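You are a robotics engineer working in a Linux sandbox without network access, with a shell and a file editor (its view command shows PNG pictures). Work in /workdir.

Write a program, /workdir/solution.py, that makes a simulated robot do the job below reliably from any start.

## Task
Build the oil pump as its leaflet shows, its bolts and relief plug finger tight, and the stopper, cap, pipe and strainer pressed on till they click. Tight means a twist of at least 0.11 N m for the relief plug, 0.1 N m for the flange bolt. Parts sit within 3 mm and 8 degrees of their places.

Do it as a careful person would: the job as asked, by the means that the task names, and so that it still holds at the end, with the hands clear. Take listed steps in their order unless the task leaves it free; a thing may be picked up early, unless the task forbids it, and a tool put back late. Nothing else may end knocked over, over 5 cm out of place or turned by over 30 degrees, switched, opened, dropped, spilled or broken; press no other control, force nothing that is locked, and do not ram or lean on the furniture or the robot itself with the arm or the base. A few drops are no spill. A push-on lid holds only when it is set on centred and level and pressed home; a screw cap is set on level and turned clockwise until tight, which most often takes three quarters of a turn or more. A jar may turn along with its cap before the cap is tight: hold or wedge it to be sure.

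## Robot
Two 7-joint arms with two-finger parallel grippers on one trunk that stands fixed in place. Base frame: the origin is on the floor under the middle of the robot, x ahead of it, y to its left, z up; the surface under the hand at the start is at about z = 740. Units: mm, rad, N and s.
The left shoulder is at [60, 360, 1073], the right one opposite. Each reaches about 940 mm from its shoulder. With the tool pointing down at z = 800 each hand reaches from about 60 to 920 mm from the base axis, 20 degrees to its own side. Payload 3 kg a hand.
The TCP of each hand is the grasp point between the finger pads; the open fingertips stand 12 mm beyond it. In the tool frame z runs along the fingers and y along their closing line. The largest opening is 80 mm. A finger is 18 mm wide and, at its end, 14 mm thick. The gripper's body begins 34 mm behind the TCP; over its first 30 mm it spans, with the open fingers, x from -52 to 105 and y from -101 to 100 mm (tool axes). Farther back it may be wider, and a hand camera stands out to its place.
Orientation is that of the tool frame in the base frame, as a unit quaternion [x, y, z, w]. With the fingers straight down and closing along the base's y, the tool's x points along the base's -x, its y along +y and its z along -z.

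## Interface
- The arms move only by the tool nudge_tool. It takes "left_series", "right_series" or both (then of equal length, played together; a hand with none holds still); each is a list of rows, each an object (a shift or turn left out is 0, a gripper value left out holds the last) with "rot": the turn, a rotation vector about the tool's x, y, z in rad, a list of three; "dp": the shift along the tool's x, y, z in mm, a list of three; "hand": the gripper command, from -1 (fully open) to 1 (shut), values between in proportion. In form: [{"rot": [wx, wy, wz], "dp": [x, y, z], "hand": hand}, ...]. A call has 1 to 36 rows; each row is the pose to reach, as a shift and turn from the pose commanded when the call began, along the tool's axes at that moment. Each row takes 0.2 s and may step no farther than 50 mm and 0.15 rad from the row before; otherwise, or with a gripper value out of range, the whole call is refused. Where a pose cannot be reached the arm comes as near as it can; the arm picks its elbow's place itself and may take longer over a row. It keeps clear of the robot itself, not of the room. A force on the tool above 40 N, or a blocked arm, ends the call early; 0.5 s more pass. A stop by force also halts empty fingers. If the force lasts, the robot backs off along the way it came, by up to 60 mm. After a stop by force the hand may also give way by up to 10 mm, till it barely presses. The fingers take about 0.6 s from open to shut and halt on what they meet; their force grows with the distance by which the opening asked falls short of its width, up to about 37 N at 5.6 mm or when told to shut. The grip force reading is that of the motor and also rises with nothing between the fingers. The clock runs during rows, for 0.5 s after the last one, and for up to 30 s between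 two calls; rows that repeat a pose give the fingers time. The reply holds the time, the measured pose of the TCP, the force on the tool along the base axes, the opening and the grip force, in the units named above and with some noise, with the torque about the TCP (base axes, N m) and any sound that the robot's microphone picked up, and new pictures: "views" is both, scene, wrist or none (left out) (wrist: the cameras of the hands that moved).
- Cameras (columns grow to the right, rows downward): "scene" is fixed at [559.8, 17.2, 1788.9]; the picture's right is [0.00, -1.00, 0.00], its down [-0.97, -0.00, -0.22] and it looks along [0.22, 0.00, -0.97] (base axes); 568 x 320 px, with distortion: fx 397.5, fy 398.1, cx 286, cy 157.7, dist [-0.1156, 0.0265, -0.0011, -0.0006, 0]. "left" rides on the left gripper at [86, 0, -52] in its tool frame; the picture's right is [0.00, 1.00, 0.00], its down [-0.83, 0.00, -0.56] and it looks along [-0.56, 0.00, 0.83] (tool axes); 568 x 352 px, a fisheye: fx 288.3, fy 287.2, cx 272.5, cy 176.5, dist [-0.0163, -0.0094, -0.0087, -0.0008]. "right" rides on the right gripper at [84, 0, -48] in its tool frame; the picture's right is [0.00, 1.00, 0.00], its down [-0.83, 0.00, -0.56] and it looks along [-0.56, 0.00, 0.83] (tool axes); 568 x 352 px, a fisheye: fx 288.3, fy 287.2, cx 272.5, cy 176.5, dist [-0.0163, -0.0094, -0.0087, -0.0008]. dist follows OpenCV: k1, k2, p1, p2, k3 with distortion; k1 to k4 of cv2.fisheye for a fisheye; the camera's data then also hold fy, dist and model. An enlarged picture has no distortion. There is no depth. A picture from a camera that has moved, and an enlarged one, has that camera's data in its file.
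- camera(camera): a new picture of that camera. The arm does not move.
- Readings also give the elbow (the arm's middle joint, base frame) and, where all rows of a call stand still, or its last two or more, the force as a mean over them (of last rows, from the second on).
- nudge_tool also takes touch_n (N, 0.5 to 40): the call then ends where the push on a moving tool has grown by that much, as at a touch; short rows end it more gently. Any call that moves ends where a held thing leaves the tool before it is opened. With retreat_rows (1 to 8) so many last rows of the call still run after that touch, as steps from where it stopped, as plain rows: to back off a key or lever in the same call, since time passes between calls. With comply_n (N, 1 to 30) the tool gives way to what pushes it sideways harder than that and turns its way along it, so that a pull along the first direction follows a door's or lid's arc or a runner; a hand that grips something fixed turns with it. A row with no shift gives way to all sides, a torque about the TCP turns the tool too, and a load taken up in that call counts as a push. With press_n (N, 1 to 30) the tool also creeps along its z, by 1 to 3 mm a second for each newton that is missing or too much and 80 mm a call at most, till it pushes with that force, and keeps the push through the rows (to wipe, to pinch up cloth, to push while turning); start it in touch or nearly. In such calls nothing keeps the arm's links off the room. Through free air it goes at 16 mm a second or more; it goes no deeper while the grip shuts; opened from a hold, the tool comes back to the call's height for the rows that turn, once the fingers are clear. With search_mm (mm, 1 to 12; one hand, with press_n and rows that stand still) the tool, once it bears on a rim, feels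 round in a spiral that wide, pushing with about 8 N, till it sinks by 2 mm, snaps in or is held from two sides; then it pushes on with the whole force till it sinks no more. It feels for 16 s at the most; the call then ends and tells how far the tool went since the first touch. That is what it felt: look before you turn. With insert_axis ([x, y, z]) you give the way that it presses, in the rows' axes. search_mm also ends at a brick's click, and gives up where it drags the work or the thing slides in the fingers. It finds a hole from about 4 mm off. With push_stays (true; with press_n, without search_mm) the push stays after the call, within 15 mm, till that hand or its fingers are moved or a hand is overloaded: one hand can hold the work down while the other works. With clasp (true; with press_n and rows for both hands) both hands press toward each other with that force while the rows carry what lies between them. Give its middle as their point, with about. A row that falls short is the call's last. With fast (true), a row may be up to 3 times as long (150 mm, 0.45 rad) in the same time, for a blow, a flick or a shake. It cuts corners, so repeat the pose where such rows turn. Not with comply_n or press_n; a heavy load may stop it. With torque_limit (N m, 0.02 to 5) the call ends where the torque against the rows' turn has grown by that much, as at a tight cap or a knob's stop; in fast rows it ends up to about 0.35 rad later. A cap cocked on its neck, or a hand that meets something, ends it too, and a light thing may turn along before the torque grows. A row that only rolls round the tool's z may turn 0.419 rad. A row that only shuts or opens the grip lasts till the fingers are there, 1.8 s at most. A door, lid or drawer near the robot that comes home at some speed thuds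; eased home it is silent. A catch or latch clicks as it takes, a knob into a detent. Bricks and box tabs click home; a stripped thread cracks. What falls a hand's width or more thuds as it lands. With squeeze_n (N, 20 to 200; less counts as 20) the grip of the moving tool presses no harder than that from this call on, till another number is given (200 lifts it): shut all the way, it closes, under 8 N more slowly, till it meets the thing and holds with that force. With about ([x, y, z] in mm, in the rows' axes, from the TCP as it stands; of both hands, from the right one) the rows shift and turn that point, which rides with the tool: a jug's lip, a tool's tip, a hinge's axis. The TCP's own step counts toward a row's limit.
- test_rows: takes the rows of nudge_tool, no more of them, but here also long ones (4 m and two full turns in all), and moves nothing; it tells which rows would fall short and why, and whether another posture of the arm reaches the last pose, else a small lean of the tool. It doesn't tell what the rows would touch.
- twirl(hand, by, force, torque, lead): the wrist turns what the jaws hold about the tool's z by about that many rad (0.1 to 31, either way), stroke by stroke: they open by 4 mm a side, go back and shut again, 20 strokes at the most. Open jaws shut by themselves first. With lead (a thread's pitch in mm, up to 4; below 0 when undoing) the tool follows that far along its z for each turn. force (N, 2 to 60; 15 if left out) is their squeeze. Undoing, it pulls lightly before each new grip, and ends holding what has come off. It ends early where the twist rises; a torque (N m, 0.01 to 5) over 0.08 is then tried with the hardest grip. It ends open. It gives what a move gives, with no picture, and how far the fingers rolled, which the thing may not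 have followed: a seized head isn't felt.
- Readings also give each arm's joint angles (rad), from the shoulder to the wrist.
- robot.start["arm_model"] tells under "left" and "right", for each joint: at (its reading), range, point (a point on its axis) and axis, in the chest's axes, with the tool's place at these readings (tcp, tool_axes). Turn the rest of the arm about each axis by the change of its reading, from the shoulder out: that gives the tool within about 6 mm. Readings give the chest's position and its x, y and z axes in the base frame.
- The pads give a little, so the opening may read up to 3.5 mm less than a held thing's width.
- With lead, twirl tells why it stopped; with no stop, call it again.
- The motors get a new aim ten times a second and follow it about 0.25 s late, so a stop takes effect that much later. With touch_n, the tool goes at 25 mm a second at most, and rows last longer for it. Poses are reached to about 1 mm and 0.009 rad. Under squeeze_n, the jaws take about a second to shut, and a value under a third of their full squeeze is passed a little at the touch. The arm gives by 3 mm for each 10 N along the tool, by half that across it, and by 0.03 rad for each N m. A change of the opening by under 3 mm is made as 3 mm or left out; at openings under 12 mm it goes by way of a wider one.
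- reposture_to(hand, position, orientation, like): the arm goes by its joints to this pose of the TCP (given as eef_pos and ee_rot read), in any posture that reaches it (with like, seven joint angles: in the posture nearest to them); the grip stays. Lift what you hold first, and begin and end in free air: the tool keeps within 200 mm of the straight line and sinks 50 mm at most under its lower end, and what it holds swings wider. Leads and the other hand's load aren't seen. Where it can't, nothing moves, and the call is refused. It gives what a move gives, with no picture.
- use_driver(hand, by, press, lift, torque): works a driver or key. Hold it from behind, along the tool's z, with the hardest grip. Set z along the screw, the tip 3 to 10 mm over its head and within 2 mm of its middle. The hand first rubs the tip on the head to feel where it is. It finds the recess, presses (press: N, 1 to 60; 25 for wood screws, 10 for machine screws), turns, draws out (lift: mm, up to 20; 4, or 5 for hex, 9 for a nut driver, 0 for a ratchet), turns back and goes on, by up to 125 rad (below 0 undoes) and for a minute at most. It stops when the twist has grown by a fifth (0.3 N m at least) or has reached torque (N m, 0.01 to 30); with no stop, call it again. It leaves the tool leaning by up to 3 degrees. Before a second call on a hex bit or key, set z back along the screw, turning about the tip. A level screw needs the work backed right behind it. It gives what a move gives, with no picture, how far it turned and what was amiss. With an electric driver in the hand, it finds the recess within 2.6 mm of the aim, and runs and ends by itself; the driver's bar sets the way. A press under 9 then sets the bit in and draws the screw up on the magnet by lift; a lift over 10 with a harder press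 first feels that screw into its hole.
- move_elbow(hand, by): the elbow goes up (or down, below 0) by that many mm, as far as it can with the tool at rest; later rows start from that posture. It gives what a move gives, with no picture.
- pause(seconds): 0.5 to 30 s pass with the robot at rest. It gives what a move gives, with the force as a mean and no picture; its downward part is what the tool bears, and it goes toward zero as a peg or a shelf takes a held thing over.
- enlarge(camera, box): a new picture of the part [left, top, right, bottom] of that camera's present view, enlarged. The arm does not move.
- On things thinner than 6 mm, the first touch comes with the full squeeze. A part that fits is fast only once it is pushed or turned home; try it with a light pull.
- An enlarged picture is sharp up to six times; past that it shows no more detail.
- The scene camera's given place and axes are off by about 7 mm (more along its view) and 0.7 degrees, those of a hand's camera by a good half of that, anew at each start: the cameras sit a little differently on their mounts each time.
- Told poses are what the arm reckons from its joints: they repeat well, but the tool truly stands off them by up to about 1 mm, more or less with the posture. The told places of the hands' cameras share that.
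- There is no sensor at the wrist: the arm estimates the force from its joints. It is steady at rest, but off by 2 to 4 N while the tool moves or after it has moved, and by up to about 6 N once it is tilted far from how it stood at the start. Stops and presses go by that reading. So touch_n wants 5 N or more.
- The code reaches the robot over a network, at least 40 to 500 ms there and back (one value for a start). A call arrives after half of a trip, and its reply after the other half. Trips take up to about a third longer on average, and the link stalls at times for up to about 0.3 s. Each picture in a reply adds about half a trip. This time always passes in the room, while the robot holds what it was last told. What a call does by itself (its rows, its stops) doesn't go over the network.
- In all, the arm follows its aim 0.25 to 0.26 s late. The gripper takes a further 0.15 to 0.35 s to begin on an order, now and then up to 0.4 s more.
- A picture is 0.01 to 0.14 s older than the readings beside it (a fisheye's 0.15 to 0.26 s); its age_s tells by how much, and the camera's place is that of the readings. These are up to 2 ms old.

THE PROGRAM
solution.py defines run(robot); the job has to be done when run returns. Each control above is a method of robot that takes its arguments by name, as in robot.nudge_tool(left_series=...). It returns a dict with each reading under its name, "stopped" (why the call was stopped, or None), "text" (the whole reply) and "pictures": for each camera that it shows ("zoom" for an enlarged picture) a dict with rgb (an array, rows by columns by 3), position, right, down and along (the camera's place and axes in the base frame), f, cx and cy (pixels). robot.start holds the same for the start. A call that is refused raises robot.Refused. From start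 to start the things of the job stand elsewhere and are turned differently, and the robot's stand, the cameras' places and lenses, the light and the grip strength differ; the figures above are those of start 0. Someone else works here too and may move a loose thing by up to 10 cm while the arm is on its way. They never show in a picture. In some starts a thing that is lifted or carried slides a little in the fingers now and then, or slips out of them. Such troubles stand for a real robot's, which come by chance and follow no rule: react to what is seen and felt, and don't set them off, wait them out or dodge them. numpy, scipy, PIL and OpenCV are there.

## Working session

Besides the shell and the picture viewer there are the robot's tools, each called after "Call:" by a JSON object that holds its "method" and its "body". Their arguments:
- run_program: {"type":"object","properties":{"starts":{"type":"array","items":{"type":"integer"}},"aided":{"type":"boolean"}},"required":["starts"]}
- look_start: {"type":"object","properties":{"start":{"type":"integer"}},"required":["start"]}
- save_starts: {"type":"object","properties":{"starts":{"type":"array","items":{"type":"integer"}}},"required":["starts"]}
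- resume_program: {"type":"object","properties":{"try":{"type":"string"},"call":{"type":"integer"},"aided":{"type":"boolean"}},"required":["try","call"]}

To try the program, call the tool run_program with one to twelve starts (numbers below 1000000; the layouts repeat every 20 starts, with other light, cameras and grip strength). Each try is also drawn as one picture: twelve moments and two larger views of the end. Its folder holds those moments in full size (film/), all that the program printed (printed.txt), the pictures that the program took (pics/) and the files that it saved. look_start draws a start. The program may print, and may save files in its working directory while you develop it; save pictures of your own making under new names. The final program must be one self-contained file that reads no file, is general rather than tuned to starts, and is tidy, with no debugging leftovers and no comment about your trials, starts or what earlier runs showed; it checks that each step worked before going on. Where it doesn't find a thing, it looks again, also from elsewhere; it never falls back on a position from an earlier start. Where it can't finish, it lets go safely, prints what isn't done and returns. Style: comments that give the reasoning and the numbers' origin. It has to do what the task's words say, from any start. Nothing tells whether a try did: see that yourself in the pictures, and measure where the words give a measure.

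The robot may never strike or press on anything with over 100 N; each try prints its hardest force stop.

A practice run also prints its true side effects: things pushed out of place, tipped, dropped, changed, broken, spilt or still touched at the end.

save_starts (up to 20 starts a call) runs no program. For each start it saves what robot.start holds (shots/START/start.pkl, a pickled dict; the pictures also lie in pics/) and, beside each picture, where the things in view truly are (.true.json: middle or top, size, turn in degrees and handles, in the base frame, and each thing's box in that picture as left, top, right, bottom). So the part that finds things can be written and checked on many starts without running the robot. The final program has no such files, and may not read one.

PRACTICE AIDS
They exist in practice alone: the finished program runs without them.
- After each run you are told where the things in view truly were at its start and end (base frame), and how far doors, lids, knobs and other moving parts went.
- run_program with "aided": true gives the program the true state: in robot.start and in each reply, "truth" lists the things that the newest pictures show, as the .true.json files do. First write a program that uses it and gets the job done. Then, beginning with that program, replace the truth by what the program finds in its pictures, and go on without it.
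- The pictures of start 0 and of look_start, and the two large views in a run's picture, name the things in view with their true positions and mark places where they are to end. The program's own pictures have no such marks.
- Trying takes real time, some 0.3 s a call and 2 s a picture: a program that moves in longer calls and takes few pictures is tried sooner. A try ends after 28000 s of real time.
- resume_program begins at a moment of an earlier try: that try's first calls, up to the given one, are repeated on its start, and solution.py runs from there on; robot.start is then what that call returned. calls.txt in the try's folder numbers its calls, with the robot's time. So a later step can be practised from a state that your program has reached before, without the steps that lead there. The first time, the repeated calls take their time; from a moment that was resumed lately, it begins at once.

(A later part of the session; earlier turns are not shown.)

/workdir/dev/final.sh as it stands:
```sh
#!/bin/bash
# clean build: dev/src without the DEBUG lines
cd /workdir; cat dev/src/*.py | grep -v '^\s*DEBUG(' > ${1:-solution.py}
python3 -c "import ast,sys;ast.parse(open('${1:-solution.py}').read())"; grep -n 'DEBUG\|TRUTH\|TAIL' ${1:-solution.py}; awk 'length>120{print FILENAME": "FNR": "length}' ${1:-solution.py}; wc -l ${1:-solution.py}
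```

Call:
{"method": "run_program", "body": {"starts": [112,113,114,115,116,117,118,119,120], "aided": true}}

```text
start 112: the program ran to its end; ended at 711 s after 482 calls; force stops 0; side effects: none; picture: runs/027_start112/film.png
truly, at the start (base frame, mm): long shafted gear middle [835.0, 239.0, 802.0], turned -90.0 degrees; short shafted gear middle [835.0, 317.0, 782.0], turned -90.0 degrees; dowel pin middle [775.0, 344.0, 770.0], turned -90.0 degrees; dowel pin middle [720.0, 344.0, 770.0], turned -90.0 degrees; relief plunger middle [775.0, 240.0, 771.0], turned -90.0 degrees; relief spring middle [775.0, 292.0, 771.0], turned -90.0 degrees; pump gasket middle [695.0, -168.0, 761.0], turned -90.0 degrees; pump cover middle [835.0, -168.0, 765.0], turned -90.0 degrees; shaft collar middle [850.0, -272.0, 757.0], turned -90.0 degrees; drive sprocket middle [780.0, -295.0, 757.0], turned -90.0 degrees; relief plug middle [775.0, 395.0, 770.0], turned -90.0 degrees; flange bolt middle [720.0, 240.0, 773.0], turned -90.0 degrees; flange bolt middle [720.0, 292.0, 773.0], turned -90.0 degrees; flange bolt middle [668.0, 240.0, 773.0], turned -90.0 degrees; flange bolt middle [668.0, 292.0, 773.0], turned -90.0 degrees; outlet stopper middle [720.0, 395.0, 768.0], turned -90.0 degrees
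truly, at the end (base frame, mm): long shafted gear middle [780.0, 67.0, 816.0], turned -95.0 degrees; short shafted gear middle [780.0, 31.0, 796.0], turned -89.0 degrees; dowel pin middle [780.0, -1.0, 803.0], turned -143.0 degrees; dowel pin middle [780.0, 101.0, 803.0], turned -175.0 degrees; relief spring middle [780.0, -46.0, 803.0], turned -106.0 degrees; pump gasket middle [780.0, 50.0, 808.0], turned -90.0 degrees; pump cover middle [835.0, -168.0, 765.0], turned -90.0 degrees; shaft collar middle [850.0, -272.0, 757.0], turned -90.0 degrees; drive sprocket middle [780.0, -295.0, 757.0], turned -90.0 degrees; relief plug middle [780.0, -46.0, 832.0], turned -138.0 degrees; flange bolt middle [720.0, 240.0, 773.0], turned -90.0 degrees; flange bolt middle [720.0, 292.0, 773.0], turned -90.0 degrees; flange bolt middle [668.0, 240.0, 773.0], turned -90.0 degrees; flange bolt middle [668.0, 292.0, 773.0], turned -90.0 degrees; outlet stopper middle [720.0, 395.0, 768.0], turned -90.0 degrees; retaining cap middle [850.0, -326.0, 759.0], turned -90.0 degrees
Trying again: the relief plug slipped out of the fingers.
Trying again: the gasket isn't in its seat.
Trying again: the left hand didn't get to [ 42.   6. 150.]: out of reach.
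Trying again: the left hand didn't get to [ 42.   6. 150.]: out of reach.
Trying again: the left hand didn't get to [ 42.   6. 150.]: out of reach.
Trying again: the left hand didn't get to [ 42.   6. 150.]: out of reach.
Trying again: the left hand didn't get to [ 42.   6. 150.]: out of reach.
Trying again: the left hand didn't get to [ 42.   6. 150.]: out of reach.
Trying again: the left hand didn't get to [ 42.   6. 150.]: out of reach.
Trying again: the left hand didn't get to [ 42.   6. 150.]: out of reach.
Trying again: the left hand didn't get to [ 42.   6. 150.]: out of reach.
Trying again: the left hand didn't get to [ 42.   6. 150.]: out of reach.
Trying again: the left hand didn't get to [ 42.   6. 150.]: out of reach.
Trying again: the left hand didn't get to [ 42.   6. 150.]: out of reach.
Trying again: the left hand didn't get to [ 42.   6. 150.]: out of reach.
FAILED gasket the gasket is nowhere to be seen

start 113: the program ran to its end; ended at 843 s after 570 calls; force stops 0; side effects: none; picture: runs/027_start113/film.png
truly, at the start (base frame, mm): long shafted gear middle [835.0, 239.0, 802.0], turned -90.0 degrees; short shafted gear middle [835.0, 317.0, 782.0], turned -90.0 degrees; dowel pin middle [775.0, 344.0, 770.0], turned -90.0 degrees; dowel pin middle [720.0, 344.0, 770.0], turned -90.0 degrees; relief plunger middle [775.0, 240.0, 771.0], turned -90.0 degrees; relief spring middle [775.0, 292.0, 771.0], turned -90.0 degrees; pump gasket middle [695.0, -168.0, 761.0], turned -90.0 degrees; pump cover middle [835.0, -168.0, 765.0], turned -90.0 degrees; shaft collar middle [850.0, -272.0, 757.0], turned -90.0 degrees; drive sprocket middle [780.0, -295.0, 757.0], turned -90.0 degrees; relief plug middle [775.0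, 395.0, 770.0], turned -90.0 degrees; flange bolt middle [720.0, 240.0, 773.0], turned -90.0 degrees; flange bolt middle [720.0, 292.0, 773.0], turned -90.0 degrees; flange bolt middle [668.0, 240.0, 773.0], turned -90.0 degrees; flange bolt middle [668.0, 292.0, 773.0], turned -90.0 degrees; outlet stopper middle [720.0, 395.0, 768.0], turned -90.0 degrees
truly, at the end (base frame, mm): long shafted gear middle [780.0, 67.0, 816.0], turned -95.0 degrees; short shafted gear middle [780.0, 31.0, 796.0], turned -89.0 degrees; dowel pin middle [780.0, 101.0, 802.0], turned -179.0 degrees; dowel pin middle [780.0, -1.0, 803.0], turned -138.0 degrees; relief plunger middle [780.0, -46.0, 781.0], turned -110.0 degrees; relief spring middle [781.0, -46.0, 803.0], turned -108.0 degrees; pump gasket middle [780.0, 50.0, 803.0], turned -90.0 degrees; pump cover middle [780.0, 50.0, 817.0], turned -90.0 degrees; shaft collar middle [780.0, 68.0, 835.0], turned -71.0 degrees; drive sprocket middle [780.0, 68.0, 845.0], turned -90.0 degrees; relief plug middle [780.0, -46.0, 832.0], turned -138.0 degrees; flange bolt middle [720.0, 240.0, 773.0], turned -90.0 degrees; flange bolt middle [720.0, 292.0, 773.0], turned -90.0 degrees; flange bolt middle [668.0, 240.0, 773.0], turned -90.0 degrees; flange bolt middle [810.0, 2.0, 816.0], turned -110.0 degrees; outlet stopper middle [818.0, 50.0, 823.0], turned -103.0 degrees

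start 114: the program ran to its end; ended at 809 s after 603 calls; force stops 0; side effects: none; picture: runs/027_start114/film.png
truly, at the start (base frame, mm): long shafted gear middle [835.0, 239.0, 802.0], turned -90.0 degrees; short shafted gear middle [835.0, 317.0, 782.0], turned -90.0 degrees; dowel pin middle [775.0, 344.0, 770.0], turned -90.0 degrees; dowel pin middle [720.0, 344.0, 770.0], turned -90.0 degrees; relief plunger middle [775.0, 240.0, 771.0], turned -90.0 degrees; relief spring middle [775.0, 292.0, 771.0], turned -90.0 degrees; pump gasket middle [695.0, -168.0, 761.0], turned -90.0 degrees; pump cover middle [835.0, -168.0, 765.0], turned -90.0 degrees; shaft collar middle [850.0, -272.0, 757.0], turned -90.0 degrees; drive sprocket middle [780.0, -295.0, 757.0], turned -90.0 degrees; relief plug middle [775.0, 395.0, 770.0], turned -90.0 degrees; flange bolt middle [720.0, 240.0, 773.0], turned -90.0 degrees; flange bolt middle [720.0, 292.0, 773.0], turned -90.0 degrees; flange bolt middle [668.0, 240.0, 773.0], turned -90.0 degrees; flange bolt middle [668.0, 292.0, 773.0], turned -90.0 degrees; outlet stopper middle [720.0, 395.0, 768.0], turned -90.0 degrees
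truly, at the end (base frame, mm): long shafted gear middle [780.0, 67.0, 816.0], turned -120.0 degrees; short shafted gear middle [780.0, 31.0, 796.0], turned -98.0 degrees; dowel pin middle [780.0, 101.0, 802.0], turned -172.0 degrees; dowel pin middle [780.0, -1.0, 803.0], turned -146.0 degrees; relief plunger middle [780.0, -46.0, 781.0], turned -107.0 degrees; relief spring middle [781.0, -47.0, 803.0], turned -107.0 degrees; pump gasket middle [780.0, 50.0, 803.0], turned -90.0 degrees; pump cover middle [780.0, 50.0, 817.0], turned -90.0 degrees; shaft collar middle [780.0, 68.0, 835.0], turned -73.0 degrees; drive sprocket middle [780.0, 68.0, 845.0], turned -90.0 degrees; relief plug middle [780.0, -46.0, 832.0], turned -138.0 degrees; flange bolt middle [720.0, 240.0, 773.0], turned -90.0 degrees; flange bolt middle [810.0, 1.0, 816.0], turned -111.0 degrees; flange bolt middle [668.0, 240.0, 773.0], turned -90.0 degrees; flange bolt middle [668.0, 292.0, 773.0], turned -90.0 degrees; outlet stopper middle [818.0, 50.0, 823.0], turned -101.0 degrees
Trying again: the cover slipped out of the fingers.

start 115: the program ran to its end; ended at 4759 s after 1485 calls; force stops 0; side effects: none; picture: runs/027_start115/film.png
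truly, at the start (base frame, mm): long shafted gear middle [835.0, 239.0, 802.0], turned -90.0 degrees; short shafted gear middle [835.0, 317.0, 782.0], turned -90.0 degrees; dowel pin middle [775.0, 344.0, 770.0], turned -90.0 degrees; dowel pin middle [720.0, 344.0, 770.0], turned -90.0 degrees; relief plunger middle [775.0, 240.0, 771.0], turned -90.0 degrees; relief spring middle [775.0, 292.0, 771.0], turned -90.0 degrees; pump gasket middle [695.0, -168.0, 761.0], turned -90.0 degrees; pump cover middle [835.0, -168.0, 765.0], turned -90.0 degrees; shaft collar middle [850.0, -272.0, 757.0], turned -90.0 degrees; drive sprocket middle [780.0, -295.0, 757.0], turned -90.0 degrees; relief plug middle [775.0, 395.0, 770.0], turned -90.0 degrees; flange bolt middle [720.0, 240.0, 773.0], turned -90.0 degrees; flange bolt middle [720.0, 292.0, 773.0], turned -90.0 degrees; flange bolt middle [668.0, 240.0, 773.0], turned -90.0 degrees; flange bolt middle [668.0, 292.0, 773.0], turned -90.0 degrees; outlet stopper middle [720.0, 395.0, 768.0], turned -90.0 degrees
truly, at the end (base frame, mm): long shafted gear middle [773.0, 70.0, 816.0], turned -76.0 degrees; short shafted gear middle [773.0, 34.0, 796.0], turned -108.0 degrees; dowel pin middle [773.0, 103.0, 802.0], turned -175.0 degrees; dowel pin middle [774.0, 1.0, 803.0], turned -135.0 degrees; relief plunger middle [775.0, 240.0, 771.0], turned -90.0 degrees; relief spring middle [775.0, 292.0, 771.0], turned -90.0 degrees; pump gasket middle [773.0, 52.0, 803.0], turned -90.0 degrees; pump cover middle [921.0, -45.0, 762.0], turned -118.0 degrees; shaft collar middle [850.0, -272.0, 757.0], turned -90.0 degrees; drive sprocket middle [780.0, -295.0, 757.0], turned -90.0 degrees; relief plug middle [774.0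, -44.0, 832.0], turned -147.0 degrees; flange bolt middle [720.0, 240.0, 773.0], turned -90.0 degrees; flange bolt middle [720.0, 292.0, 773.0], turned -90.0 degrees; flange bolt middle [668.0, 240.0, 773.0], turned -90.0 degrees; flange bolt middle [668.0, 292.0, 773.0], turned -90.0 degrees; outlet stopper middle [720.0, 395.0, 768.0], turned -90.0 degrees
Trying again: the short gear slipped out of the fingers.
Trying again: the long gear slipped out of the fingers.
Trying again: the long gear slipped out of the fingers.
Trying again: the long gear had to be laid down for a better grip.
Trying again: the gasket slipped out of the fingers.
Trying again: the gasket slipped out of the fingers.
Trying again: the gasket slipped out of the fingers.
Trying again: the fingers met something at the gasket.
Trying again: the gasket had to be laid down for a better grip.
Trying again: the cover slipped out of the fingers.
FAILED cover the cover is nowhere to be seen

start 116: the program ran to its end; ended at 1285 s after 645 calls; force stops 1, the hardest at 40 N; side effects: none; picture: runs/027_start116/film.png
truly, at the start (base frame, mm): long shafted gear middle [835.0, 240.0, 802.0], turned -90.0 degrees; short shafted gear middle [835.0, 318.0, 782.0], turned -90.0 degrees; dowel pin middle [775.0, 344.0, 770.0], turned -90.0 degrees; dowel pin middle [720.0, 344.0, 770.0], turned -90.0 degrees; relief plunger middle [775.0, 240.0, 771.0], turned -90.0 degrees; relief spring middle [775.0, 292.0, 771.0], turned -90.0 degrees; pump gasket middle [695.0, -168.0, 761.0], turned -90.0 degrees; pump cover middle [835.0, -168.0, 765.0], turned -90.0 degrees; shaft collar middle [850.0, -272.0, 757.0], turned -90.0 degrees; drive sprocket middle [780.0, -295.0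, 757.0], turned -90.0 degrees; relief plug middle [775.0, 395.0, 770.0], turned -90.0 degrees; flange bolt middle [720.0, 240.0, 773.0], turned -90.0 degrees; flange bolt middle [720.0, 292.0, 773.0], turned -90.0 degrees; flange bolt middle [668.0, 240.0, 773.0], turned -90.0 degrees; flange bolt middle [668.0, 292.0, 773.0], turned -90.0 degrees; outlet stopper middle [720.0, 395.0, 768.0], turned -90.0 degrees
truly, at the end (base frame, mm): long shafted gear middle [780.0, 67.0, 816.0], turned -93.0 degrees; dowel pin middle [780.0, -1.0, 802.0], turned -140.0 degrees; dowel pin middle [780.0, 101.0, 802.0], turned -175.0 degrees; relief plunger middle [775.0, 240.0, 771.0], turned -90.0 degrees; relief spring middle [776.0, 292.0, 771.0], turned -91.0 degrees; pump gasket middle [780.0, 50.0, 803.0], turned -90.0 degrees; pump cover middle [780.0, 50.0, 817.0], turned -90.0 degrees; shaft collar middle [850.0, -272.0, 757.0], turned -90.0 degrees; drive sprocket middle [780.0, -295.0, 757.0], turned -90.0 degrees; relief plug middle [780.0, -46.0, 832.0], turned -138.0 degrees; flange bolt middle [720.0, 240.0, 773.0], turned -90.0 degrees; flange bolt middle [720.0, 292.0, 773.0], turned -90.0 degrees; flange bolt middle [668.0, 240.0, 773.0], turned -90.0 degrees; flange bolt middle [668.0, 292.0, 773.0], turned -90.0 degrees; outlet stopper middle [720.0, 395.0, 768.0], turned -90.0 degrees; retaining cap middle [850.0, -326.0, 759.0], turned -90.0 degrees
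Trying again: the short gear slipped out of the fingers.
Trying again: the short gear had to be laid down for a better grip.
Trying again: the long gear slipped out of the fingers.
Trying again: the gasket had to be laid down for a better grip.
Trying again: the gasket slipped out of the fingers.
Trying again: the gasket slipped out of the fingers.
Trying again: the gasket slipped out of the fingers.
Trying again: the cover slipped out of the fingers.
Trying again: the cover won't go in.

start 117: the program ran to its end; ended at 1232 s after 557 calls; force stops 0; side effects: none; picture: runs/027_start117/film.png
truly, at the start (base frame, mm): long shafted gear middle [835.0, 239.0, 802.0], turned -90.0 degrees; short shafted gear middle [835.0, 317.0, 782.0], turned -90.0 degrees; dowel pin middle [775.0, 344.0, 770.0], turned -90.0 degrees; dowel pin middle [720.0, 344.0, 770.0], turned -90.0 degrees; relief plunger middle [775.0, 240.0, 771.0], turned -90.0 degrees; relief spring middle [775.0, 292.0, 771.0], turned -90.0 degrees; pump gasket middle [695.0, -168.0, 761.0], turned -90.0 degrees; pump cover middle [835.0, -168.0, 765.0], turned -90.0 degrees; shaft collar middle [850.0, -272.0, 757.0], turned -90.0 degrees; drive sprocket middle [780.0, -295.0, 757.0], turned -90.0 degrees; relief plug middle [775.0, 395.0, 770.0], turned -90.0 degrees; flange bolt middle [720.0, 240.0, 773.0], turned -90.0 degrees; flange bolt middle [720.0, 292.0, 773.0], turned -90.0 degrees; flange bolt middle [668.0, 240.0, 773.0], turned -90.0 degrees; flange bolt middle [668.0, 292.0, 773.0], turned -90.0 degrees; outlet stopper middle [720.0, 395.0, 768.0], turned -90.0 degrees
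truly, at the end (base frame, mm): long shafted gear middle [780.0, 67.0, 816.0], turned -159.0 degrees; short shafted gear middle [780.0, 31.0, 796.0], turned -99.0 degrees; dowel pin middle [780.0, -2.0, 802.0], turned -141.0 degrees; dowel pin middle [780.0, 101.0, 803.0], turned 180.0 degrees; relief plunger middle [775.0, 240.0, 771.0], turned -90.0 degrees; relief spring middle [775.0, 292.0, 771.0], turned -90.0 degrees; pump gasket middle [780.0, 49.0, 803.0], turned -91.0 degrees; pump cover middle [780.0, 50.0, 817.0], turned -90.0 degrees; shaft collar middle [850.0, -272.0, 757.0], turned -90.0 degrees; drive sprocket middle [780.0, -295.0, 757.0], turned -90.0 degrees; relief plug middle [780.0, -46.0, 832.0], turned -138.0 degrees; flange bolt middle [720.0, 240.0, 773.0], turned -90.0 degrees; flange bolt middle [720.0, 292.0, 773.0], turned -90.0 degrees; flange bolt middle [668.0, 240.0, 773.0], turned -90.0 degrees; flange bolt middle [668.0, 292.0, 773.0], turned -90.0 degrees; outlet stopper middle [720.0, 395.0, 768.0], turned -90.0 degrees
Trying again: the short gear slipped out of the fingers.
Trying again: the long gear slipped out of the fingers.
Trying again: the long gear had to be laid down for a better grip.
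Trying again: the gasket slipped out of the fingers.
Trying again: the gasket had to be laid down for a better grip.
Trying again: the cover slipped out of the fingers.

start 118: the program ran to its end; ended at 2690 s after 1211 calls; force stops 0; side effects: none; picture: runs/027_start118/film.png
truly, at the start (base frame, mm): long shafted gear middle [835.0, 239.0, 802.0], turned -90.0 degrees; short shafted gear middle [835.0, 317.0, 782.0], turned -90.0 degrees; dowel pin middle [775.0, 344.0, 770.0], turned -90.0 degrees; dowel pin middle [720.0, 344.0, 770.0], turned -90.0 degrees; relief plunger middle [775.0, 240.0, 771.0], turned -90.0 degrees; relief spring middle [775.0, 292.0, 771.0], turned -90.0 degrees; pump gasket middle [695.0, -168.0, 761.0], turned -90.0 degrees; pump cover middle [835.0, -168.0, 765.0], turned -90.0 degrees; shaft collar middle [850.0, -272.0, 757.0], turned -90.0 degrees; drive sprocket middle [780.0, -295.0, 757.0], turned -90.0 degrees; relief plug middle [775.0, 395.0, 770.0], turned -90.0 degrees; flange bolt middle [720.0, 240.0, 773.0], turned -90.0 degrees; flange bolt middle [720.0, 292.0, 773.0], turned -90.0 degrees; flange bolt middle [668.0, 240.0, 773.0], turned -90.0 degrees; flange bolt middle [668.0, 292.0, 773.0], turned -90.0 degrees; outlet stopper middle [720.0, 395.0, 768.0], turned -90.0 degrees
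truly, at the end (base frame, mm): long shafted gear middle [780.0, 68.0, 816.0], turned -177.0 degrees; short shafted gear middle [781.0, 32.0, 796.0], turned -4.0 degrees; dowel pin middle [780.0, -1.0, 803.0], turned -149.0 degrees; dowel pin middle [780.0, 101.0, 802.0], turned -178.0 degrees; relief plunger middle [775.0, 240.0, 771.0], turned -90.0 degrees; relief spring middle [775.0, 292.0, 771.0], turned -90.0 degrees; pump gasket middle [682.0, 13.0, 759.0], turned -68.0 degrees; pump cover middle [682.0, 12.0, 773.0], turned 112.0 degrees; shaft collar middle [850.0, -272.0, 757.0], turned -90.0 degrees; drive sprocket middle [780.0, -295.0, 757.0], turned -90.0 degrees; relief plug middle [780.0, -46.0, 832.0], turned -138.0 degrees; flange bolt middle [720.0, 240.0, 773.0], turned -90.0 degrees; flange bolt middle [720.0, 292.0, 773.0], turned -90.0 degrees; flange bolt middle [668.0, 240.0, 773.0], turned -90.0 degrees; flange bolt middle [668.0, 292.0, 773.0], turned -90.0 degrees; outlet stopper middle [720.0, 395.0, 768.0], turned -90.0 degrees
Trying again: the short gear slipped out of the fingers.
Trying again: the short gear had to be laid down for a better grip.
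Trying again: the long gear slipped out of the fingers.
Trying again: the gasket slipped out of the fingers.
Trying again: the cover slipped out of the fingers.
Trying again: the cover slipped out of the fingers.
Trying again: the cover won't go in.
Trying again: the cover isn't in its seat.
Trying again: the fingers met something at the cover.
Trying again: the left hand didn't get to [ 81. -46. 150.]: out of reach.
Trying again: the fingers met something at the cover.
Trying again: the left hand didn't get to [ 81. -46. 150.]: out of reach.
FAILED cover the cover is nowhere to be seen

start 119: the program ran to its end; ended at 1926 s after 867 calls; force stops 0; side effects: none; picture: runs/027_start119/film.png
truly, at the start (base frame, mm): long shafted gear middle [835.0, 239.0, 802.0], turned -90.0 degrees; short shafted gear middle [835.0, 317.0, 782.0], turned -90.0 degrees; dowel pin middle [775.0, 344.0, 770.0], turned -90.0 degrees; dowel pin middle [720.0, 344.0, 770.0], turned -90.0 degrees; relief plunger middle [775.0, 240.0, 771.0], turned -90.0 degrees; relief spring middle [775.0, 292.0, 771.0], turned -90.0 degrees; pump gasket middle [695.0, -168.0, 761.0], turned -90.0 degrees; pump cover middle [835.0, -168.0, 765.0], turned -90.0 degrees; shaft collar middle [850.0, -272.0, 757.0], turned -90.0 degrees; drive sprocket middle [780.0, -295.0, 757.0], turned -90.0 degrees; relief plug middle [775.0, 395.0, 770.0], turned -90.0 degrees; flange bolt middle [720.0, 240.0, 773.0], turned -90.0 degrees; flange bolt middle [720.0, 292.0, 773.0], turned -90.0 degrees; flange bolt middle [668.0, 240.0, 773.0], turned -90.0 degrees; flange bolt middle [668.0, 292.0, 773.0], turned -90.0 degrees; outlet stopper middle [720.0, 395.0, 768.0],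 turned -90.0 degrees
truly, at the end (base frame, mm): long shafted gear middle [780.0, 68.0, 816.0], turned 144.0 degrees; short shafted gear middle [780.0, 32.0, 796.0], turned 151.0 degrees; dowel pin middle [780.0, -2.0, 803.0], turned -146.0 degrees; dowel pin middle [780.0, 101.0, 803.0], turned -176.0 degrees; relief plunger middle [775.0, 240.0, 771.0], turned -90.0 degrees; relief spring middle [775.0, 292.0, 771.0], turned -90.0 degrees; pump gasket middle [780.0, 50.0, 803.0], turned -90.0 degrees; pump cover middle [851.0, 27.0, 798.0], turned -94.0 degrees; shaft collar middle [850.0, -272.0, 757.0], turned -90.0 degrees; drive sprocket middle [780.0, -295.0, 757.0], turned -90.0 degrees; relief plug middle [780.0, -46.0, 832.0], turned -138.0 degrees; flange bolt middle [720.0, 240.0, 773.0], turned -90.0 degrees; flange bolt middle [720.0, 292.0, 773.0], turned -90.0 degrees; flange bolt middle [668.0, 240.0, 773.0], turned -90.0 degrees; flange bolt middle [668.0, 292.0, 773.0], turned -90.0 degrees; outlet stopper middle [720.0, 395.0, 768.0], turned -90.0 degrees
Trying again: the short gear slipped out of the fingers.
Trying again: the short gear had to be laid down for a better grip.
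Trying again: the short gear had to be laid down for a better grip.
Trying again: the long gear slipped out of the fingers.
Trying again: the gasket slipped out of the fingers.
Trying again: the fingers met something at the gasket.
Trying again: the fingers met something at the gasket.
Trying again: the fingers met something at the gasket.
Trying again: the gasket had to be laid down for a better grip.
Trying again: the cover slipped out of the fingers.
FAILED cover the cover is nowhere to be seen

start 120: the program ran to its end; ended at 1325 s after 649 calls; force stops 0; side effects: none; picture: runs/027_start120/film.png
truly, at the start (base frame, mm): long shafted gear middle [835.0, 239.0, 802.0], turned -90.0 degrees; short shafted gear middle [835.0, 317.0, 782.0], turned -90.0 degrees; dowel pin middle [775.0, 344.0, 770.0], turned -90.0 degrees; dowel pin middle [720.0, 344.0, 770.0], turned -90.0 degrees; relief plunger middle [775.0, 240.0, 771.0], turned -90.0 degrees; relief spring middle [775.0, 292.0, 771.0], turned -90.0 degrees; pump gasket middle [695.0, -168.0, 761.0], turned -90.0 degrees; pump cover middle [835.0, -168.0, 765.0], turned -90.0 degrees; shaft collar middle [850.0, -272.0, 757.0], turned -90.0 degrees; drive sprocket middle [780.0, -295.0, 757.0], turned -90.0 degrees; relief plug middle [775.0, 395.0, 770.0], turned -90.0 degrees; flange bolt middle [720.0, 240.0, 773.0], turned -90.0 degrees; flange bolt middle [720.0, 292.0, 773.0], turned -90.0 degrees; flange bolt middle [668.0, 240.0, 773.0], turned -90.0 degrees; flange bolt middle [668.0, 292.0, 773.0], turned -90.0 degrees; outlet stopper middle [720.0, 395.0, 768.0], turned -90.0 degrees
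truly, at the end (base frame, mm): long shafted gear middle [780.0, 67.0, 816.0], turned -77.0 degrees; short shafted gear middle [780.0, 31.0, 796.0], turned -60.0 degrees; dowel pin middle [780.0, -1.0, 803.0], turned -136.0 degrees; dowel pin middle [780.0, 101.0, 802.0], turned -175.0 degrees; relief plunger middle [775.0, 240.0, 771.0], turned -90.0 degrees; relief spring middle [775.0, 292.0, 771.0], turned -90.0 degrees; pump gasket middle [780.0, 49.0, 803.0], turned -90.0 degrees; pump cover middle [780.0, 49.0, 817.0], turned -90.0 degrees; shaft collar middle [850.0, -272.0, 757.0], turned -90.0 degrees; drive sprocket middle [780.0, -295.0, 757.0], turned -90.0 degrees; relief plug middle [780.0, -46.0, 832.0], turned -138.0 degrees; flange bolt middle [720.0, 240.0, 773.0], turned -90.0 degrees; flange bolt middle [720.0, 292.0, 773.0], turned -90.0 degrees; flange bolt middle [668.0, 240.0, 773.0], turned -90.0 degrees; flange bolt middle [668.0, 292.0, 773.0], turned -90.0 degrees; retaining cap middle [850.0, -326.0, 759.0], turned -90.0 degrees
Trying again: the short gear slipped out of the fingers.
Trying again: the short gear had to be laid down for a better grip.
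Trying again: the long gear slipped out of the fingers.
Trying again: the gasket slipped out of the fingers.
Trying again: the gasket slipped out of the fingers.
Trying again: the gasket has been moved.
Trying again: the gasket had to be laid down for a better grip.
Trying again: the cover slipped out of the fingers.
```

```bash
cd /workdir; dev/final.sh >/dev/null; grep -h -A4 "SLIDE" runs/027_*/out.txt | grep "SLIDE\|in hand" | cut -d']' -f2- | cut -c1-60 | paste - - ; awk '/gasket plan/{p=1} p' runs/027_start112/out.txt | head -22 | cut -c1-170; cat dev/tx.py
```

```text
 SLIDE short gear 12	   in hand 0.78 -11.1 11.1 T[ -0.2   0.3 -12.4] 1 -90.0
 SLIDE long gear 15	   in hand 0.73 -14.32 11.1 T[  0.6   0.3 -16.2] 1 -94.0
 SLIDE relief plug 5	 SLIDE short gear 8
   in hand 0.57 -7.56 11.2 T[-0.1 -0.7 -7.9] 0 -90.0	 SLIDE long gear 11
   in hand 0.81 -11.14 11.5 T[ -1.   -1.2 -12. ] 0 -96.0	 SLIDE dowel 1 4
   in hand 0.77 -5.44 6.5 T[-0.7  0.4 -6. ] 3 -135.0	 SLIDE relief plunger 4
   in hand 0.53 -4.2 12.2 T[-0.7 -0.7 -4.7] 1 -110.0	 SLIDE relief spring 4
   in hand 0.46 -6.45 11.2 T[-0.9  0.  -3. ] 0 -110.0	 SLIDE flange bolt 2 4
   in hand 0.61 -4.16 11.9 T[-0.3 -0.2 -5.6] 0 -110.0	 SLIDE stopper 5
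   in hand 0.56 -5.04 16.6 T[-0.5 -0.3 -5.7] 0 -100.0	 SLIDE collar 4
   in hand 0.81 -4.18 20.5 T[ 0.3  0.6 -4.8] 1 -71.0	 SLIDE sprocket 5
   in hand 0.9 -4.86 43.2 T[ 0.5  0.  -5.7] 0 -90.0	 SLIDE pipe 9
   in hand 0.85 -8.88 15.1 	 SLIDE short gear 13
   in hand 0.79 -12.92 11.2 T[ -0.2  -0.4 -12.7] 0 -89.0	 SLIDE long gear 18
   in hand 0.84 -17.43 11.2 T[ -0.1   0.1 -16.3] 0 -117.0	 SLIDE pipe 16
   in hand 0.86 -15.92 15.1 	
[325 718s] gasket plan 0 right 89.84 12 [0.  0.  8.6] 5.0 38 True [0. 0. 7.] 90.0 12.0
[330 725s]   glance 0.92 [1.2 0.5 0. ]
[333 727s]   glance 0.88 [1.1 0.5 0. ]
[333 727s]   both 0.89 [1.1 0.5 0.1] 0.17 T[-0.3  0.7  0.2] 0 -90.0
[334 728s]   lower 8 False [-0.3  0.2 -0.1] [ 0.7 -0.4  0.8] 47.0
[335 733s]   grip [-0.3  0.3 -0.1] 37.3 [ 0.8 -0.4  0.7]
[339 745s]   in hand 0.58 -0.09 37.3 T[-0.1  0.6 -0.8] 0 -90.0
[340 755s]   lower 8 True [ 0.1 -0.3  0.8] [-0.6  0.7 -1.2] 37.3
[340 755s]   set in 6.79 [ 0.1 -0.3] [-0.6  0.7 -1.2] 37.3
[344 762s]   gauge gasket 0.28 0.35 6.81 -1.09 2.78 T[-0.2  0.8 -0.1] 5 -90.0
[348 768s]   gauge gasket 0.64 0.81 7.64 -0.37 5.51 T[-0.2  0.8 -0.9] 5 -90.0
[348 768s] LOST the gasket isn't in its seat [0.  0.  2.2]
[351 771s]   pump 0.09 [-25.9 100.5   0. ] -3.51
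[354 775s]   gauge gasket 0.64 0.77 7.26 -0.48 5.48 T[-0.2  0.8 -0.6] 5 -90.0
[359 783s] LOST the left hand didn't get to [ 42.   6. 150.]: out of reach None
[363 789s]   pump 0.1 [74.8 91.2  0. ] 23.29
[366 793s]   gauge gasket 0.78 0.77 8.16 -0.03 4.86 T[-0.2  0.8 -1.5] 5 -90.0
[369 797s] LOST the left hand didn't get to [ 42.   6. 150.]: out of reach None
[373 803s]   pump 0.32 [1.2 0.4 0. ] -0.07
[376 807s]   gauge gasket 0.74 0.76 7.92 -0.07 4.98 T[-0.2  0.8 -1.2] 5 -90.0
[379 812s] LOST the left hand didn't get to [ 42.   6. 150.]: out of reach None
[383 818s]   pump 0.08 [74.4 89.5  0. ] 23.75
# usage: tx.py RUN a b [side] : compact listing of calls a..b
import sys,glob,re
run=glob.glob(f'/workdir/runs/{sys.argv[1]}*')[0]; a,b=int(sys.argv[2]),int(sys.argv[3])
for blk in open(run+'/texts.txt').read().split('=== ')[1:]:
    L=blk.strip().split('\n'); n=int(L[0].split()[0])
    if not a<=n<=b or ' enlarge' in L[0] or ' camera' in L[0] or (' pause' in L[0] and 'heard' not in blk): continue
    side='right' if 'right_series' in L[0] else 'left'
    g=lambda k:next((l.split(': ',1)[1] for l in L if l.startswith(k)),'')
    rest=[l for l in L[1:] if not re.match(r'(left|right)[_ ]|clock|chest|stops so far',l)]
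    print(re.sub(r"'insert_axis': \[[^]]*\]|nudge_tool|_series|[{}']",'',L[0]),g('clock'),g(side+'_eef_pos'),g(side+'_ee_rot') if len(sys.argv)>4 else '','F',g(side+'_wrist_force'),'T',g(side+'_torque'),'gap',g(side+'_finger_gap'),' '.join(rest)[:330])
```

```bash
cd /workdir; python3 dev/tx.py 027_start112 349 362 1 | cut -c1-520; awk '/^=== 358 /,/^=== 360 /' runs/027_start112/texts.txt | grep "joint\|eef_pos\|elbow"; python3 dev/pics.py 027_start112 4 0.7 339 344 348 354
```

```text
349  right: 6 477.4 [767.4, 41.7, 951.9] [-0.258, 0.957, 0.035, 0.127] F [0.6, 0.0, -2.0] T [0.17, -0.04, -0.02] gap 79.9 
352  right: 6 480.9 [767.5, 42.0, 906.7] [-0.258, 0.958, 0.033, 0.123] F [-0.4, 1.5, 1.0] T [-0.05, 0.02, 0.21] gap 79.9 
355  right: 1 483.2 [767.4, 41.5, 929.3] [-0.258, 0.958, 0.033, 0.123] F [0.2, -3.0, -0.8] T [0.52, 0.04, 0.13] gap 79.9 
356  right: 10 485.9 [618.7, -299.7, 960.7] [0.002, 1.0, 0.002, -0.001] F [0.9, -0.5, 0.3] T [0.28, 0.22, 0.0] gap 79.9 
357  left: 14 489.5 [724.8, 171.3, 955.0] [0.73, 0.683, 0.0, -0.003] F [-0.5, 0.5, 1.2] T [-0.03, 0.01, 0.07] gap 79.9 
358  left: 13 492.7 [806.7, 65.7, 952.7] [0.999, 0.04, 0.001, 0.002] F [0.2, 1.9, -0.2] T [-0.24, -0.05, 0.18] gap 79.9 
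359  left: 1 493.5 [806.4, 65.5, 952.8] [0.999, 0.037, 0.001, 0.003] F [0.3, 1.3, -0.6] T [-0.13, -0.02, 0.13] gap 79.9 
360  left: 12 496.7 [785.7, 60.9, 952.8] [0.759, 0.651, 0.0, 0.001] F [-2.1, 0.3, 0.5] T [0.1, -0.27, 0.09] gap 79.9 
361  left: 11 499.5 [767.0, 56.0, 952.3] [0.26, 0.966, 0.004, -0.001] F [-0.5, 1.0, 0.2] T [-0.18, 0.03, 0.01] gap 79.9 
left_eef_pos: [806.7, 65.7, 952.7]
left_joint angles: [0.271, 1.225, 0.408, 0.445, -0.38, 1.499, -2.62]
left_elbow: [363.0, 242.1, 1108.9]
right_eef_pos: [619.0, -298.8, 960.5]
right_joint angles: [0.164, 0.18, -0.058, 2.142, 0.017, 0.824, 0.099]
right_elbow: [197.0, -342.0, 1369.1]
left joints allow a turn about the tool's z of: [1.047, -4.712]
left_eef_pos: [806.4, 65.5, 952.8]
left_joint angles: [0.269, 1.223, 0.408, 0.45, -0.38, 1.499, -2.625]
left_elbow: [363.0, 243.0, 1109.9]
right_eef_pos: [619.0, -298.8, 960.4]
right_joint angles: [0.166, 0.18, -0.058, 2.142, 0.017, 0.824, 0.099]
right_elbow: [197.0, -342.0, 1369.1]
left joints allow a turn about the tool's z of: [1.047, -4.712]
```

View /workdir/m0.png

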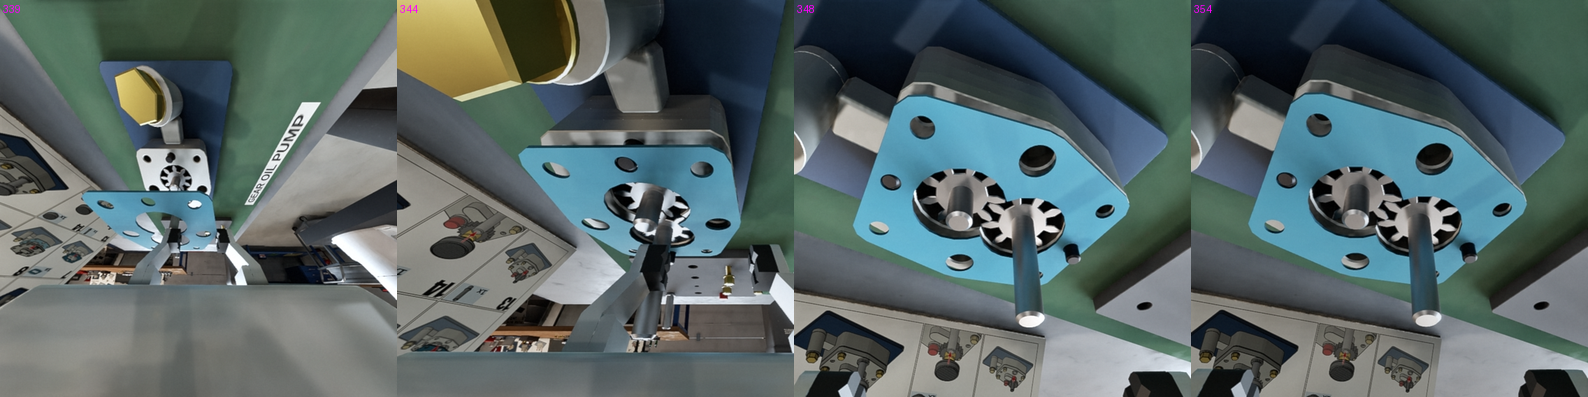

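```bash
cd /workdir; for s in 118; do echo == $s; awk '/cover plan/{p=1} p' runs/027_start$s/out.txt | grep -v "glance\|  lower\|Traceback\|File\|^ \|^$" | awk '!/examined/ || $0 ~ /True/' | cut -c1-165 | sed 's/ [0-9]*s\]/]/' | head -48; done
```

```text
== 118
[412] cover plan 0 right -0.72 15 [0.  0.  2.9] 11.0 60 True [ 0.  0. 28.] -0.0 15.0
[418]   both 0.75 [0.9 0.6 0.4] 0.67 T[-0.2  0.4 -0.1] 0 -90.0
[420]   grip [ 0.1 -0.4  0.8] 59.3 [ 0.2 -0.8 -1.1]
[421] LOST the cover slipped out of the fingers [  55.3 -218.    -4.1]
[426]   pump 0.44 [-1.1  0.4  2.2] -0.05
[446]   examined 0.62 [  56.2 -218.6  -23.9] 0.43 0.75 [  55.1 -217.9  -23.8] 0.0 165.66 True T[0.4 0.  0.6] 0 -90.0
[446] cover plan 0 right 0.21 15 [0.  0.  2.9] 11.0 60 True [ 0.  0. 28.] 0.0 15.0
[452]   both 0.7 [0.  0.1 0.4] -0.02 T[-0.   0.2 -0.3] 0 -90.0
[454]   grip [-0.   0.2 -0.5] 59.3 [-0.6 -0.2  1.5]
[458] INJECT cover 14 15 [-0.4 -0.5 99.6]
[460] LOST the cover slipped out of the fingers [ -0.4  -0.9 122.4]
[463]   pump 0.08 [-51.1 -15.6   2.2] 29.93
[466]   gauge cover 0.08 0.07 28.24 -1.84 0.0 T[-0.  -1.  47.6] 7 -91.0
[486]   examined 0.77 [ 0.4 -3.1 74.8] 7.16 0.8 [ 0.1 -2.6 75. ] 7.41 -89.7 True T[-0.2 -0.   0.7] 7 -91.0
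[486] cover plan 0 left -0.79 4 [0.  0.  1.6] 11.0 60 True [ 0.  0. 28.] -0.0 4.14
[492]   both 0.75 [ 0.3 -0.  -0.1] 0.01 T[-0.5  0.   0.8] 7 -91.0
[496]   grip [-0.4  0.4  0.1] 59.8 [ 0.1 -1.9  1. ]
[501]   in hand 0.19 -2.98 59.8 T[-0.7 -1.4 -2.3] 5 -90.0
[504]   searched 74.89 [ 3.8 -1.6] [-1.5 -1.2 -0.5] stopped in row 4 : it sank and bears again, or is held from two sides
[504]   set in 74.89 [ 3.8 -1.6] [-1.5 -1.2 -0.5] 59.6
[510]   in hand 0.16 -2.98 59.6 T[-1.4 -1.  -3.6] 3 -90.0
[513]   searched 31.7 [1.1 0.2] [ 1.  -1.9  0.2] stopped in row 4 : it sank and bears again, or is held from two sides
[513]   set in 31.7 [1.1 0.2] [ 1.  -1.9  0.2] 59.3
[514] LOST the cover won't go in None
[525]   pump 0.68 [-83.5 -33.6   2.2] 22.9
[531]   PUMP MOVED 0.79 [-83.4 -33.9   0. ] 22.89
[534]   gauge cover 0.08 0.13 26.09 -2.41 0.0 T[83.5 33.7  1.7] 1 -90.0
[556]   examined 0.61 [91.9 -1.8 26.8] 1.49 0.67 [91.  -1.2 26.7] 0.96 -6.23 True T[-0.7 -0.3  1.1] 1 -90.0
[556] cover plan 0 left -22.89 0 [0. 0. 1.] 11.0 60 True [ 0.  0. 28.] -180.0 0.92
[562]   both 0.64 [-0.1 -0.1  0.4] -0.04 T[-0.6 -0.2  0.7] 1 -90.0
[565]   grip [ 0.2  0.3 -0.2] 59.3 [-0.5 -1.9 -0.2]
[573]   in hand 0.3 -0.48 59.3 T[-0.1 -1.   0.1] 3 113.0
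[574]   set in 27.8 [ 0.1 -0.8] [ 0.5 -0.9 -2.6] 59.3
[578]   gauge cover 0.07 0.09 25.77 0.45 0.0 T[-14.5  -4.3 -41. ] 6 112.0
[582]   gauge cover 0.08 0.09 26.81 0.3 0.0 T[-14.5  -4.3 -42. ] 6 112.0
[582] LOST the cover isn't in its seat [ 0.  0. 28.]
[585]   pump 0.55 [87.9 -0.1  2.2] -22.76
[594]   gauge cover 0.08 0.07 29.72 1.14 0.0 T[-14.5  -4.3 -44.9] 6 112.0
[620]   examined 0.54 [91.9 -0.4 13.1] 1.49 0.5 [90.6 -1.  13.6] 0.0 108.67 True T[-98.5 -38.4 -28.8] 6 112.0
[658]   examined 0.22 [ 50.  -33.3  25. ] 4.09 0.12 [171.5 -15.9 -29.5] 42.97 -12.69 True T[-170.1  -54.4   10.8] 6 112.0
[676]   examined 0.26 [ 41.3 -67.3  26.8] 4.93 0.13 [106.9  13.4 -10.9] 30.13 71.48 True T[-108.5  -51.5   -6. ] 6 112.0
[740]   examined 0.21 [ -41.1 -171.6   66.8] 6.17 0.1 [ -63.3 -122.1   96.9] 42.0 -95.75 True T[  -0.9  124.4 -115.4] 6 112.0
[772] cover plan 0 left -202.86 0 [0. 0. 1.] 11.0 60 True [ 0.  0. 28.] -180.0 0.0
[779]   both 0.39 [-0.2 -0.1  0. ] -0.03 T[-98.4 -38.3 -28.8] 6 112.0
[782] LOST the fingers met something at the cover [90.6 -1.  13.6]
[786]   pump 0.58 [88.3  0.   2.2] -22.95
[795] LOST the left hand didn't get to [ 81. -46. 150.]: out of reach None
[799]   pump 0.58 [88.4 -0.1  2.2] -22.91
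```

```bash
cd /workdir; for s in 115 116 119 120; do echo == $s; awk '/gasket plan/{p=1} /cover plan/{p=0} p' runs/027_start$s/out.txt | grep "plan\|LOST\|INJECT\|  grip\|PUMP\|examined.*True" | cut -c1-150 | sed 's/ [0-9]*s\]/]/; s/  */ /g; s/examined [^]]*\] [0-9.]*/ex/' | head -30; done; grep -H "PUMP" runs/027_*/out.txt
```

```text
== 115
[1110] gasket plan 0 right 89.99 12 [0. 0. 8.6] 5.0 38 True [0. 0. 7.] 90.0 12.0
[1120] grip [-0.3 0.4 0.2] 37.2 [-0.6 -0.6 0.5]
[1122] INJECT gasket 4 17 [ -88.4 -154.4 59.4]
[1124] LOST the gasket slipped out of the fingers [ -55.6 -154.3 75.5]
[1145] ex 0.95 [ -66.1 -184. -39.8] 0.0 -170.17 True T[-2.1 -0.2 -0.7] 0 -90.0
[1145] gasket plan 0 right 89.8 12 [ 0. 0. 10.7] 2.94 38 True [0. 0. 7.] 90.0 12.0
[1153] grip [-0.1 0.5 0.5] 37.2 [ 0.7 -1.3 2. ]
[1154] LOST the gasket slipped out of the fingers [ -65.7 -184. -25.8]
[1179] ex 0.94 [ -63.9 -183.3 -39.6] 0.0 102.28 True T[-2.3 -0. -0.8] 0 -89.0
[1179] gasket plan 0 right 90.66 12 [ 0. 0. 10.6] 3.05 38 True [0. 0. 7.] 90.0 12.0
[1187] grip [ 0.2 -0.7 0.7] 37.1 [-0.5 0.3 0.7]
[1188] LOST the gasket slipped out of the fingers [ -63.5 -183.2 -26.1]
[1213] ex 0.97 [ -60.9 -182.6 -39.8] 0.0 120.15 True T[-2.2 -0.7 -0.7] 0 -89.0
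[1213] gasket plan 0 right 0.91 0 [0. 0. 9.5] 2.5 21.4 False [ -79.9 -221.2 -39.5] -0.01 0
[1221] LOST the fingers met something at the gasket [ -60.9 -182.6 -39.8]
[1246] ex 0.96 [ -60.8 -182.6 -39.9] 0.0 -179.67 True T[-2.3 -0.8 -0.5] 0 -89.0
[1246] gasket plan 0 right 0.91 0 [0. 0. 9.5] 2.5 21.4 False [ -79.9 -221.2 -39.5] -0.01 0
[1258] grip [ 1.8 -0.2 1.5] 20.2 [-0.8 -1. 8. ]
[1263] LOST the gasket had to be laid down for a better grip [ -80.1 -220.5 -39.5]
[1288] ex 0.96 [ -78.3 -220.7 -39.6] 0.0 86.13 True T[-2.5 -0.4 -0.9] 0 -89.0
[1288] gasket plan 0 right 90.26 12 [0. 0. 8.6] 5.0 38 True [0. 0. 7.] 90.0 12.0
[1296] grip [ 0. -0.1 -0.1] 37.2 [ 0.4 -0.5 -0.2]
== 116
[397] gasket plan 0 right 89.48 0 [0. 0. 7.] 5.0 38 False [ -86.7 -218.4 -39.5] 89.48 0
[407] grip [ 0.3 -0.1 -0.3] 37.2 [ 0.8 -1. 0.2]
[412] INJECT gasket 4 7 [-119. -219.1 -33.4]
[416] LOST the gasket had to be laid down for a better grip [ -86.3 -218.7 -14.6]
[441] ex 0.91 [ -86.4 -219.4 -39.4] 0.0 116.69 True T[ 1.1 -1.2 -1.4] 0 -91.0
[441] gasket plan 0 right 89.11 15 [ 0. 0. 11.1] 2.85 38 True [0. 0. 7.] 90.0 15.0
[449] grip [ 0.6 -0.4 2.9] 0.0 [-1.7 -0.3 4. ]
[450] LOST the gasket slipped out of the fingers [ -86.4 -219.6 -22.4]
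[476] ex 0.79 [ -84.2 -217.8 -39.4] 0.0 -44.84 True T[ 0.8 -0.7 -1.4] 0 -90.0
[476] gasket plan 0 right 90.49 15 [ 0. 0. 11.1] 2.79 38 True [0. 0. 7.] 90.0 15.0
[484] grip [ 0.1 -0.7 0.2] 37.1 [-0.2 -1.4 0.1]
[485] LOST the gasket slipped out of the fingers [ -83.3 -217.3 -27.4]
[510] ex 0.93 [ -80.1 -214.9 -39.2] 0.0 -59.9 True T[ 0.8 -0.6 -1.6] 0 -87.0
[510] gasket plan 0 right 92.78 15 [ 0. 0. 10.9] 3.04 38 True [0. 0. 7.] 90.0 15.0
[518] grip [ 0.1 -0.7 0.4] 37.2 [ 0.9 -0.6 -0.6]
[519] LOST the gasket slipped out of the fingers [ -80.1 -214. -36.4]
[544] ex 0.93 [ -75.4 -213.4 -39.2] 0.0 111.2 True T[ 1.1 -1.1 -1.6] 0 -86.0
[544] gasket plan 0 right 94.06 15 [ 0. 0. 10.9] 2.99 38 True [0. 0. 7.] 90.0 15.0
[553] grip [ 0.1 0. -0.3] 37.2 [-0.7 0.5 -1.4]
== 119
[466] gasket plan 0 right 90.74 12 [0. 0. 8.6] 5.0 38 True [0. 0. 7.] 90.0 12.0
[476] grip [ 0.2 -0.4 0.1] 37.2 [ 1.5 -1.6 1.6]
[478] INJECT gasket 10 17 [-49.4 -45.1 79. ]
[480] LOST the gasket slipped out of the fingers [-17.7 -43.9 96.3]
[503] ex 0.82 [-47.3 -79.9 -10. ] 47.91 -168.46 True T[-0.4 -0.1 -0.2] 48 -83.0
[503] gasket plan 0 right 1.2 25 [0. 0. 0.8] 13.91 14.34 False [ -86.5 -218.8 -2.2] 0.74 25
[515] LOST the fingers met something at the gasket [-47.3 -79.9 -10. ]
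[536] ex 0.77 [-48.6 -80.3 -10. ] 47.36 -168.48 True T[-0.1 0.3 -0.2] 47 -83.0
[536] gasket plan 0 right 1.1 25 [0. 0. 0.9] 13.83 14.5 False [ -86.5 -218.8 -2.5] 0.74 25
[546] LOST the fingers met something at the gasket [-48.6 -80.3 -10. ]
[567] ex 0.82 [-49.1 -83.2 -10.5] 46.38 -168.92 True T[ 0.5 0.2 -0.7] 47 -81.0
[567] gasket plan 0 right 6.76 38 [0. 0. 7.2] 7.82 14.76 False [ -85.8 -218.7 -30.3] 0.74 -8.3
[576] LOST the fingers met something at the gasket [-49.1 -83.2 -10.5]
[597] ex 0.2 [-54.4 -86.7 -7.3] 40.71 171.93 True T[ 3.8 -0. -4.9] 45 -75.0
[605] ex 0.55 [-50.2 -87. -11.3] 45.22 -169.49 True T[-0.5 -0. -0.9] 45 -75.0
[611] ex 0.87 [-50.2 -86.8 -11.2] 45.1 -169.54 True T[-0.5 -0.2 -1. ] 45 -75.0
[611] gasket plan 0 right 18.81 38 [0. 0. 2.5] 12.53 15.11 False [ -85.8 -218.5 -33.4] 0.74 -6.8
[622] grip [-0.2 -0.2 -0.1] 20.2 [-1.1 -1.6 -0.1]
[629] LOST the gasket had to be laid down for a better grip [ -85.8 -219.1 -33.6]
[650] ex 0.82 [ -84.4 -219. -39.4] 0.0 95.16 True T[ 0.6 0.2 -0.5] 0 -90.0
[650] gasket plan 0 right 90.11 12 [0. 0. 8.6] 5.0 38 True [0. 0. 7.] 90.0 12.0
[659] grip [0.1 0.4 0. ] 37.2 [ 1.6 -2. -1.8]
== 120
[442] gasket plan 0 right 90.71 12 [0. 0. 8.6] 5.0 38 True [0. 0. 7.] 90.0 12.0
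[452] grip [ 0. -0.1 0.5] 37.1 [-0.4 0.7 -0.4]
[454] INJECT gasket 4 17 [ -92.5 -154.1 58.8]
[456] LOST the gasket slipped out of the fingers [ -60.1 -153.3 75.3]
[477] ex 0.92 [ -69.5 -179.9 -39.4] 1.83 -94.55 True T[ 0.5 0.3 -0.4] 2 -91.0
[477] gasket plan 0 right -0.74 0 [0. 0. 9.5] 2.5 21.39 False [ -86.1 -218.8 -37.5] 0.71 0
[485] grip [ 0.1 -0.2 0.8] 20.1 [ 0.2 -0.5 2.9]
[486] LOST the gasket slipped out of the fingers [ -70.2 -180.3 -24.1]
[508] ex 0.96 [ -74.2 -185.8 -39.9] 7.22 -90.98 True T[ 0.1 0.1 -1. ] 7 -92.0
[508] gasket plan 0 right -1.59 4 [0. 0. 6.1] 6.51 21.23 False [ -86.1 -218.9 -32. ] 0.71 4
[514] LOST the gasket has been moved [ -74.2 -185.8 -39.9]
[536] ex 0.93 [-136.3 -192.9 -41.9] 6.54 -161.99 True T[ 0.1 0.4 -0.9] 6 -83.0
[536] gasket plan 0 right 6.46 0 [0. 0. 5.6] 6.37 21.26 False [ -86.2 -218.8 -33.7] 0.71 0
[544] grip [-0.1 0.8 0.8] 20.2 [-0.2 0.7 1.7]
[549] LOST the gasket had to be laid down for a better grip [ -86. -218.3 -33.5]
[570] ex 0.94 [ -86.3 -218.9 -39.5] 0.0 -1.8 True T[ 0.2 0.3 -0.4] 0 -90.0
[570] gasket plan 0 right 90.55 12 [0. 0. 8.6] 5.0 38 True [0. 0. 7.] 90.0 12.0
[578] grip [-0.1 -0.1 -0. ] 37.1 [-0.2 0.2 -1.5]
runs/027_start115/out.txt:[576 5284s]   PUMP MOVED 0.75 [-4.1  1.2  0. ] -0.07
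runs/027_start115/out.txt:[943 8718s]   PUMP MOVED 0.78 [-2.7  1.3  0. ] 0.33
runs/027_start118/out.txt:[531 2610s]   PUMP MOVED 0.79 [-83.4 -33.9   0. ] 22.89
```

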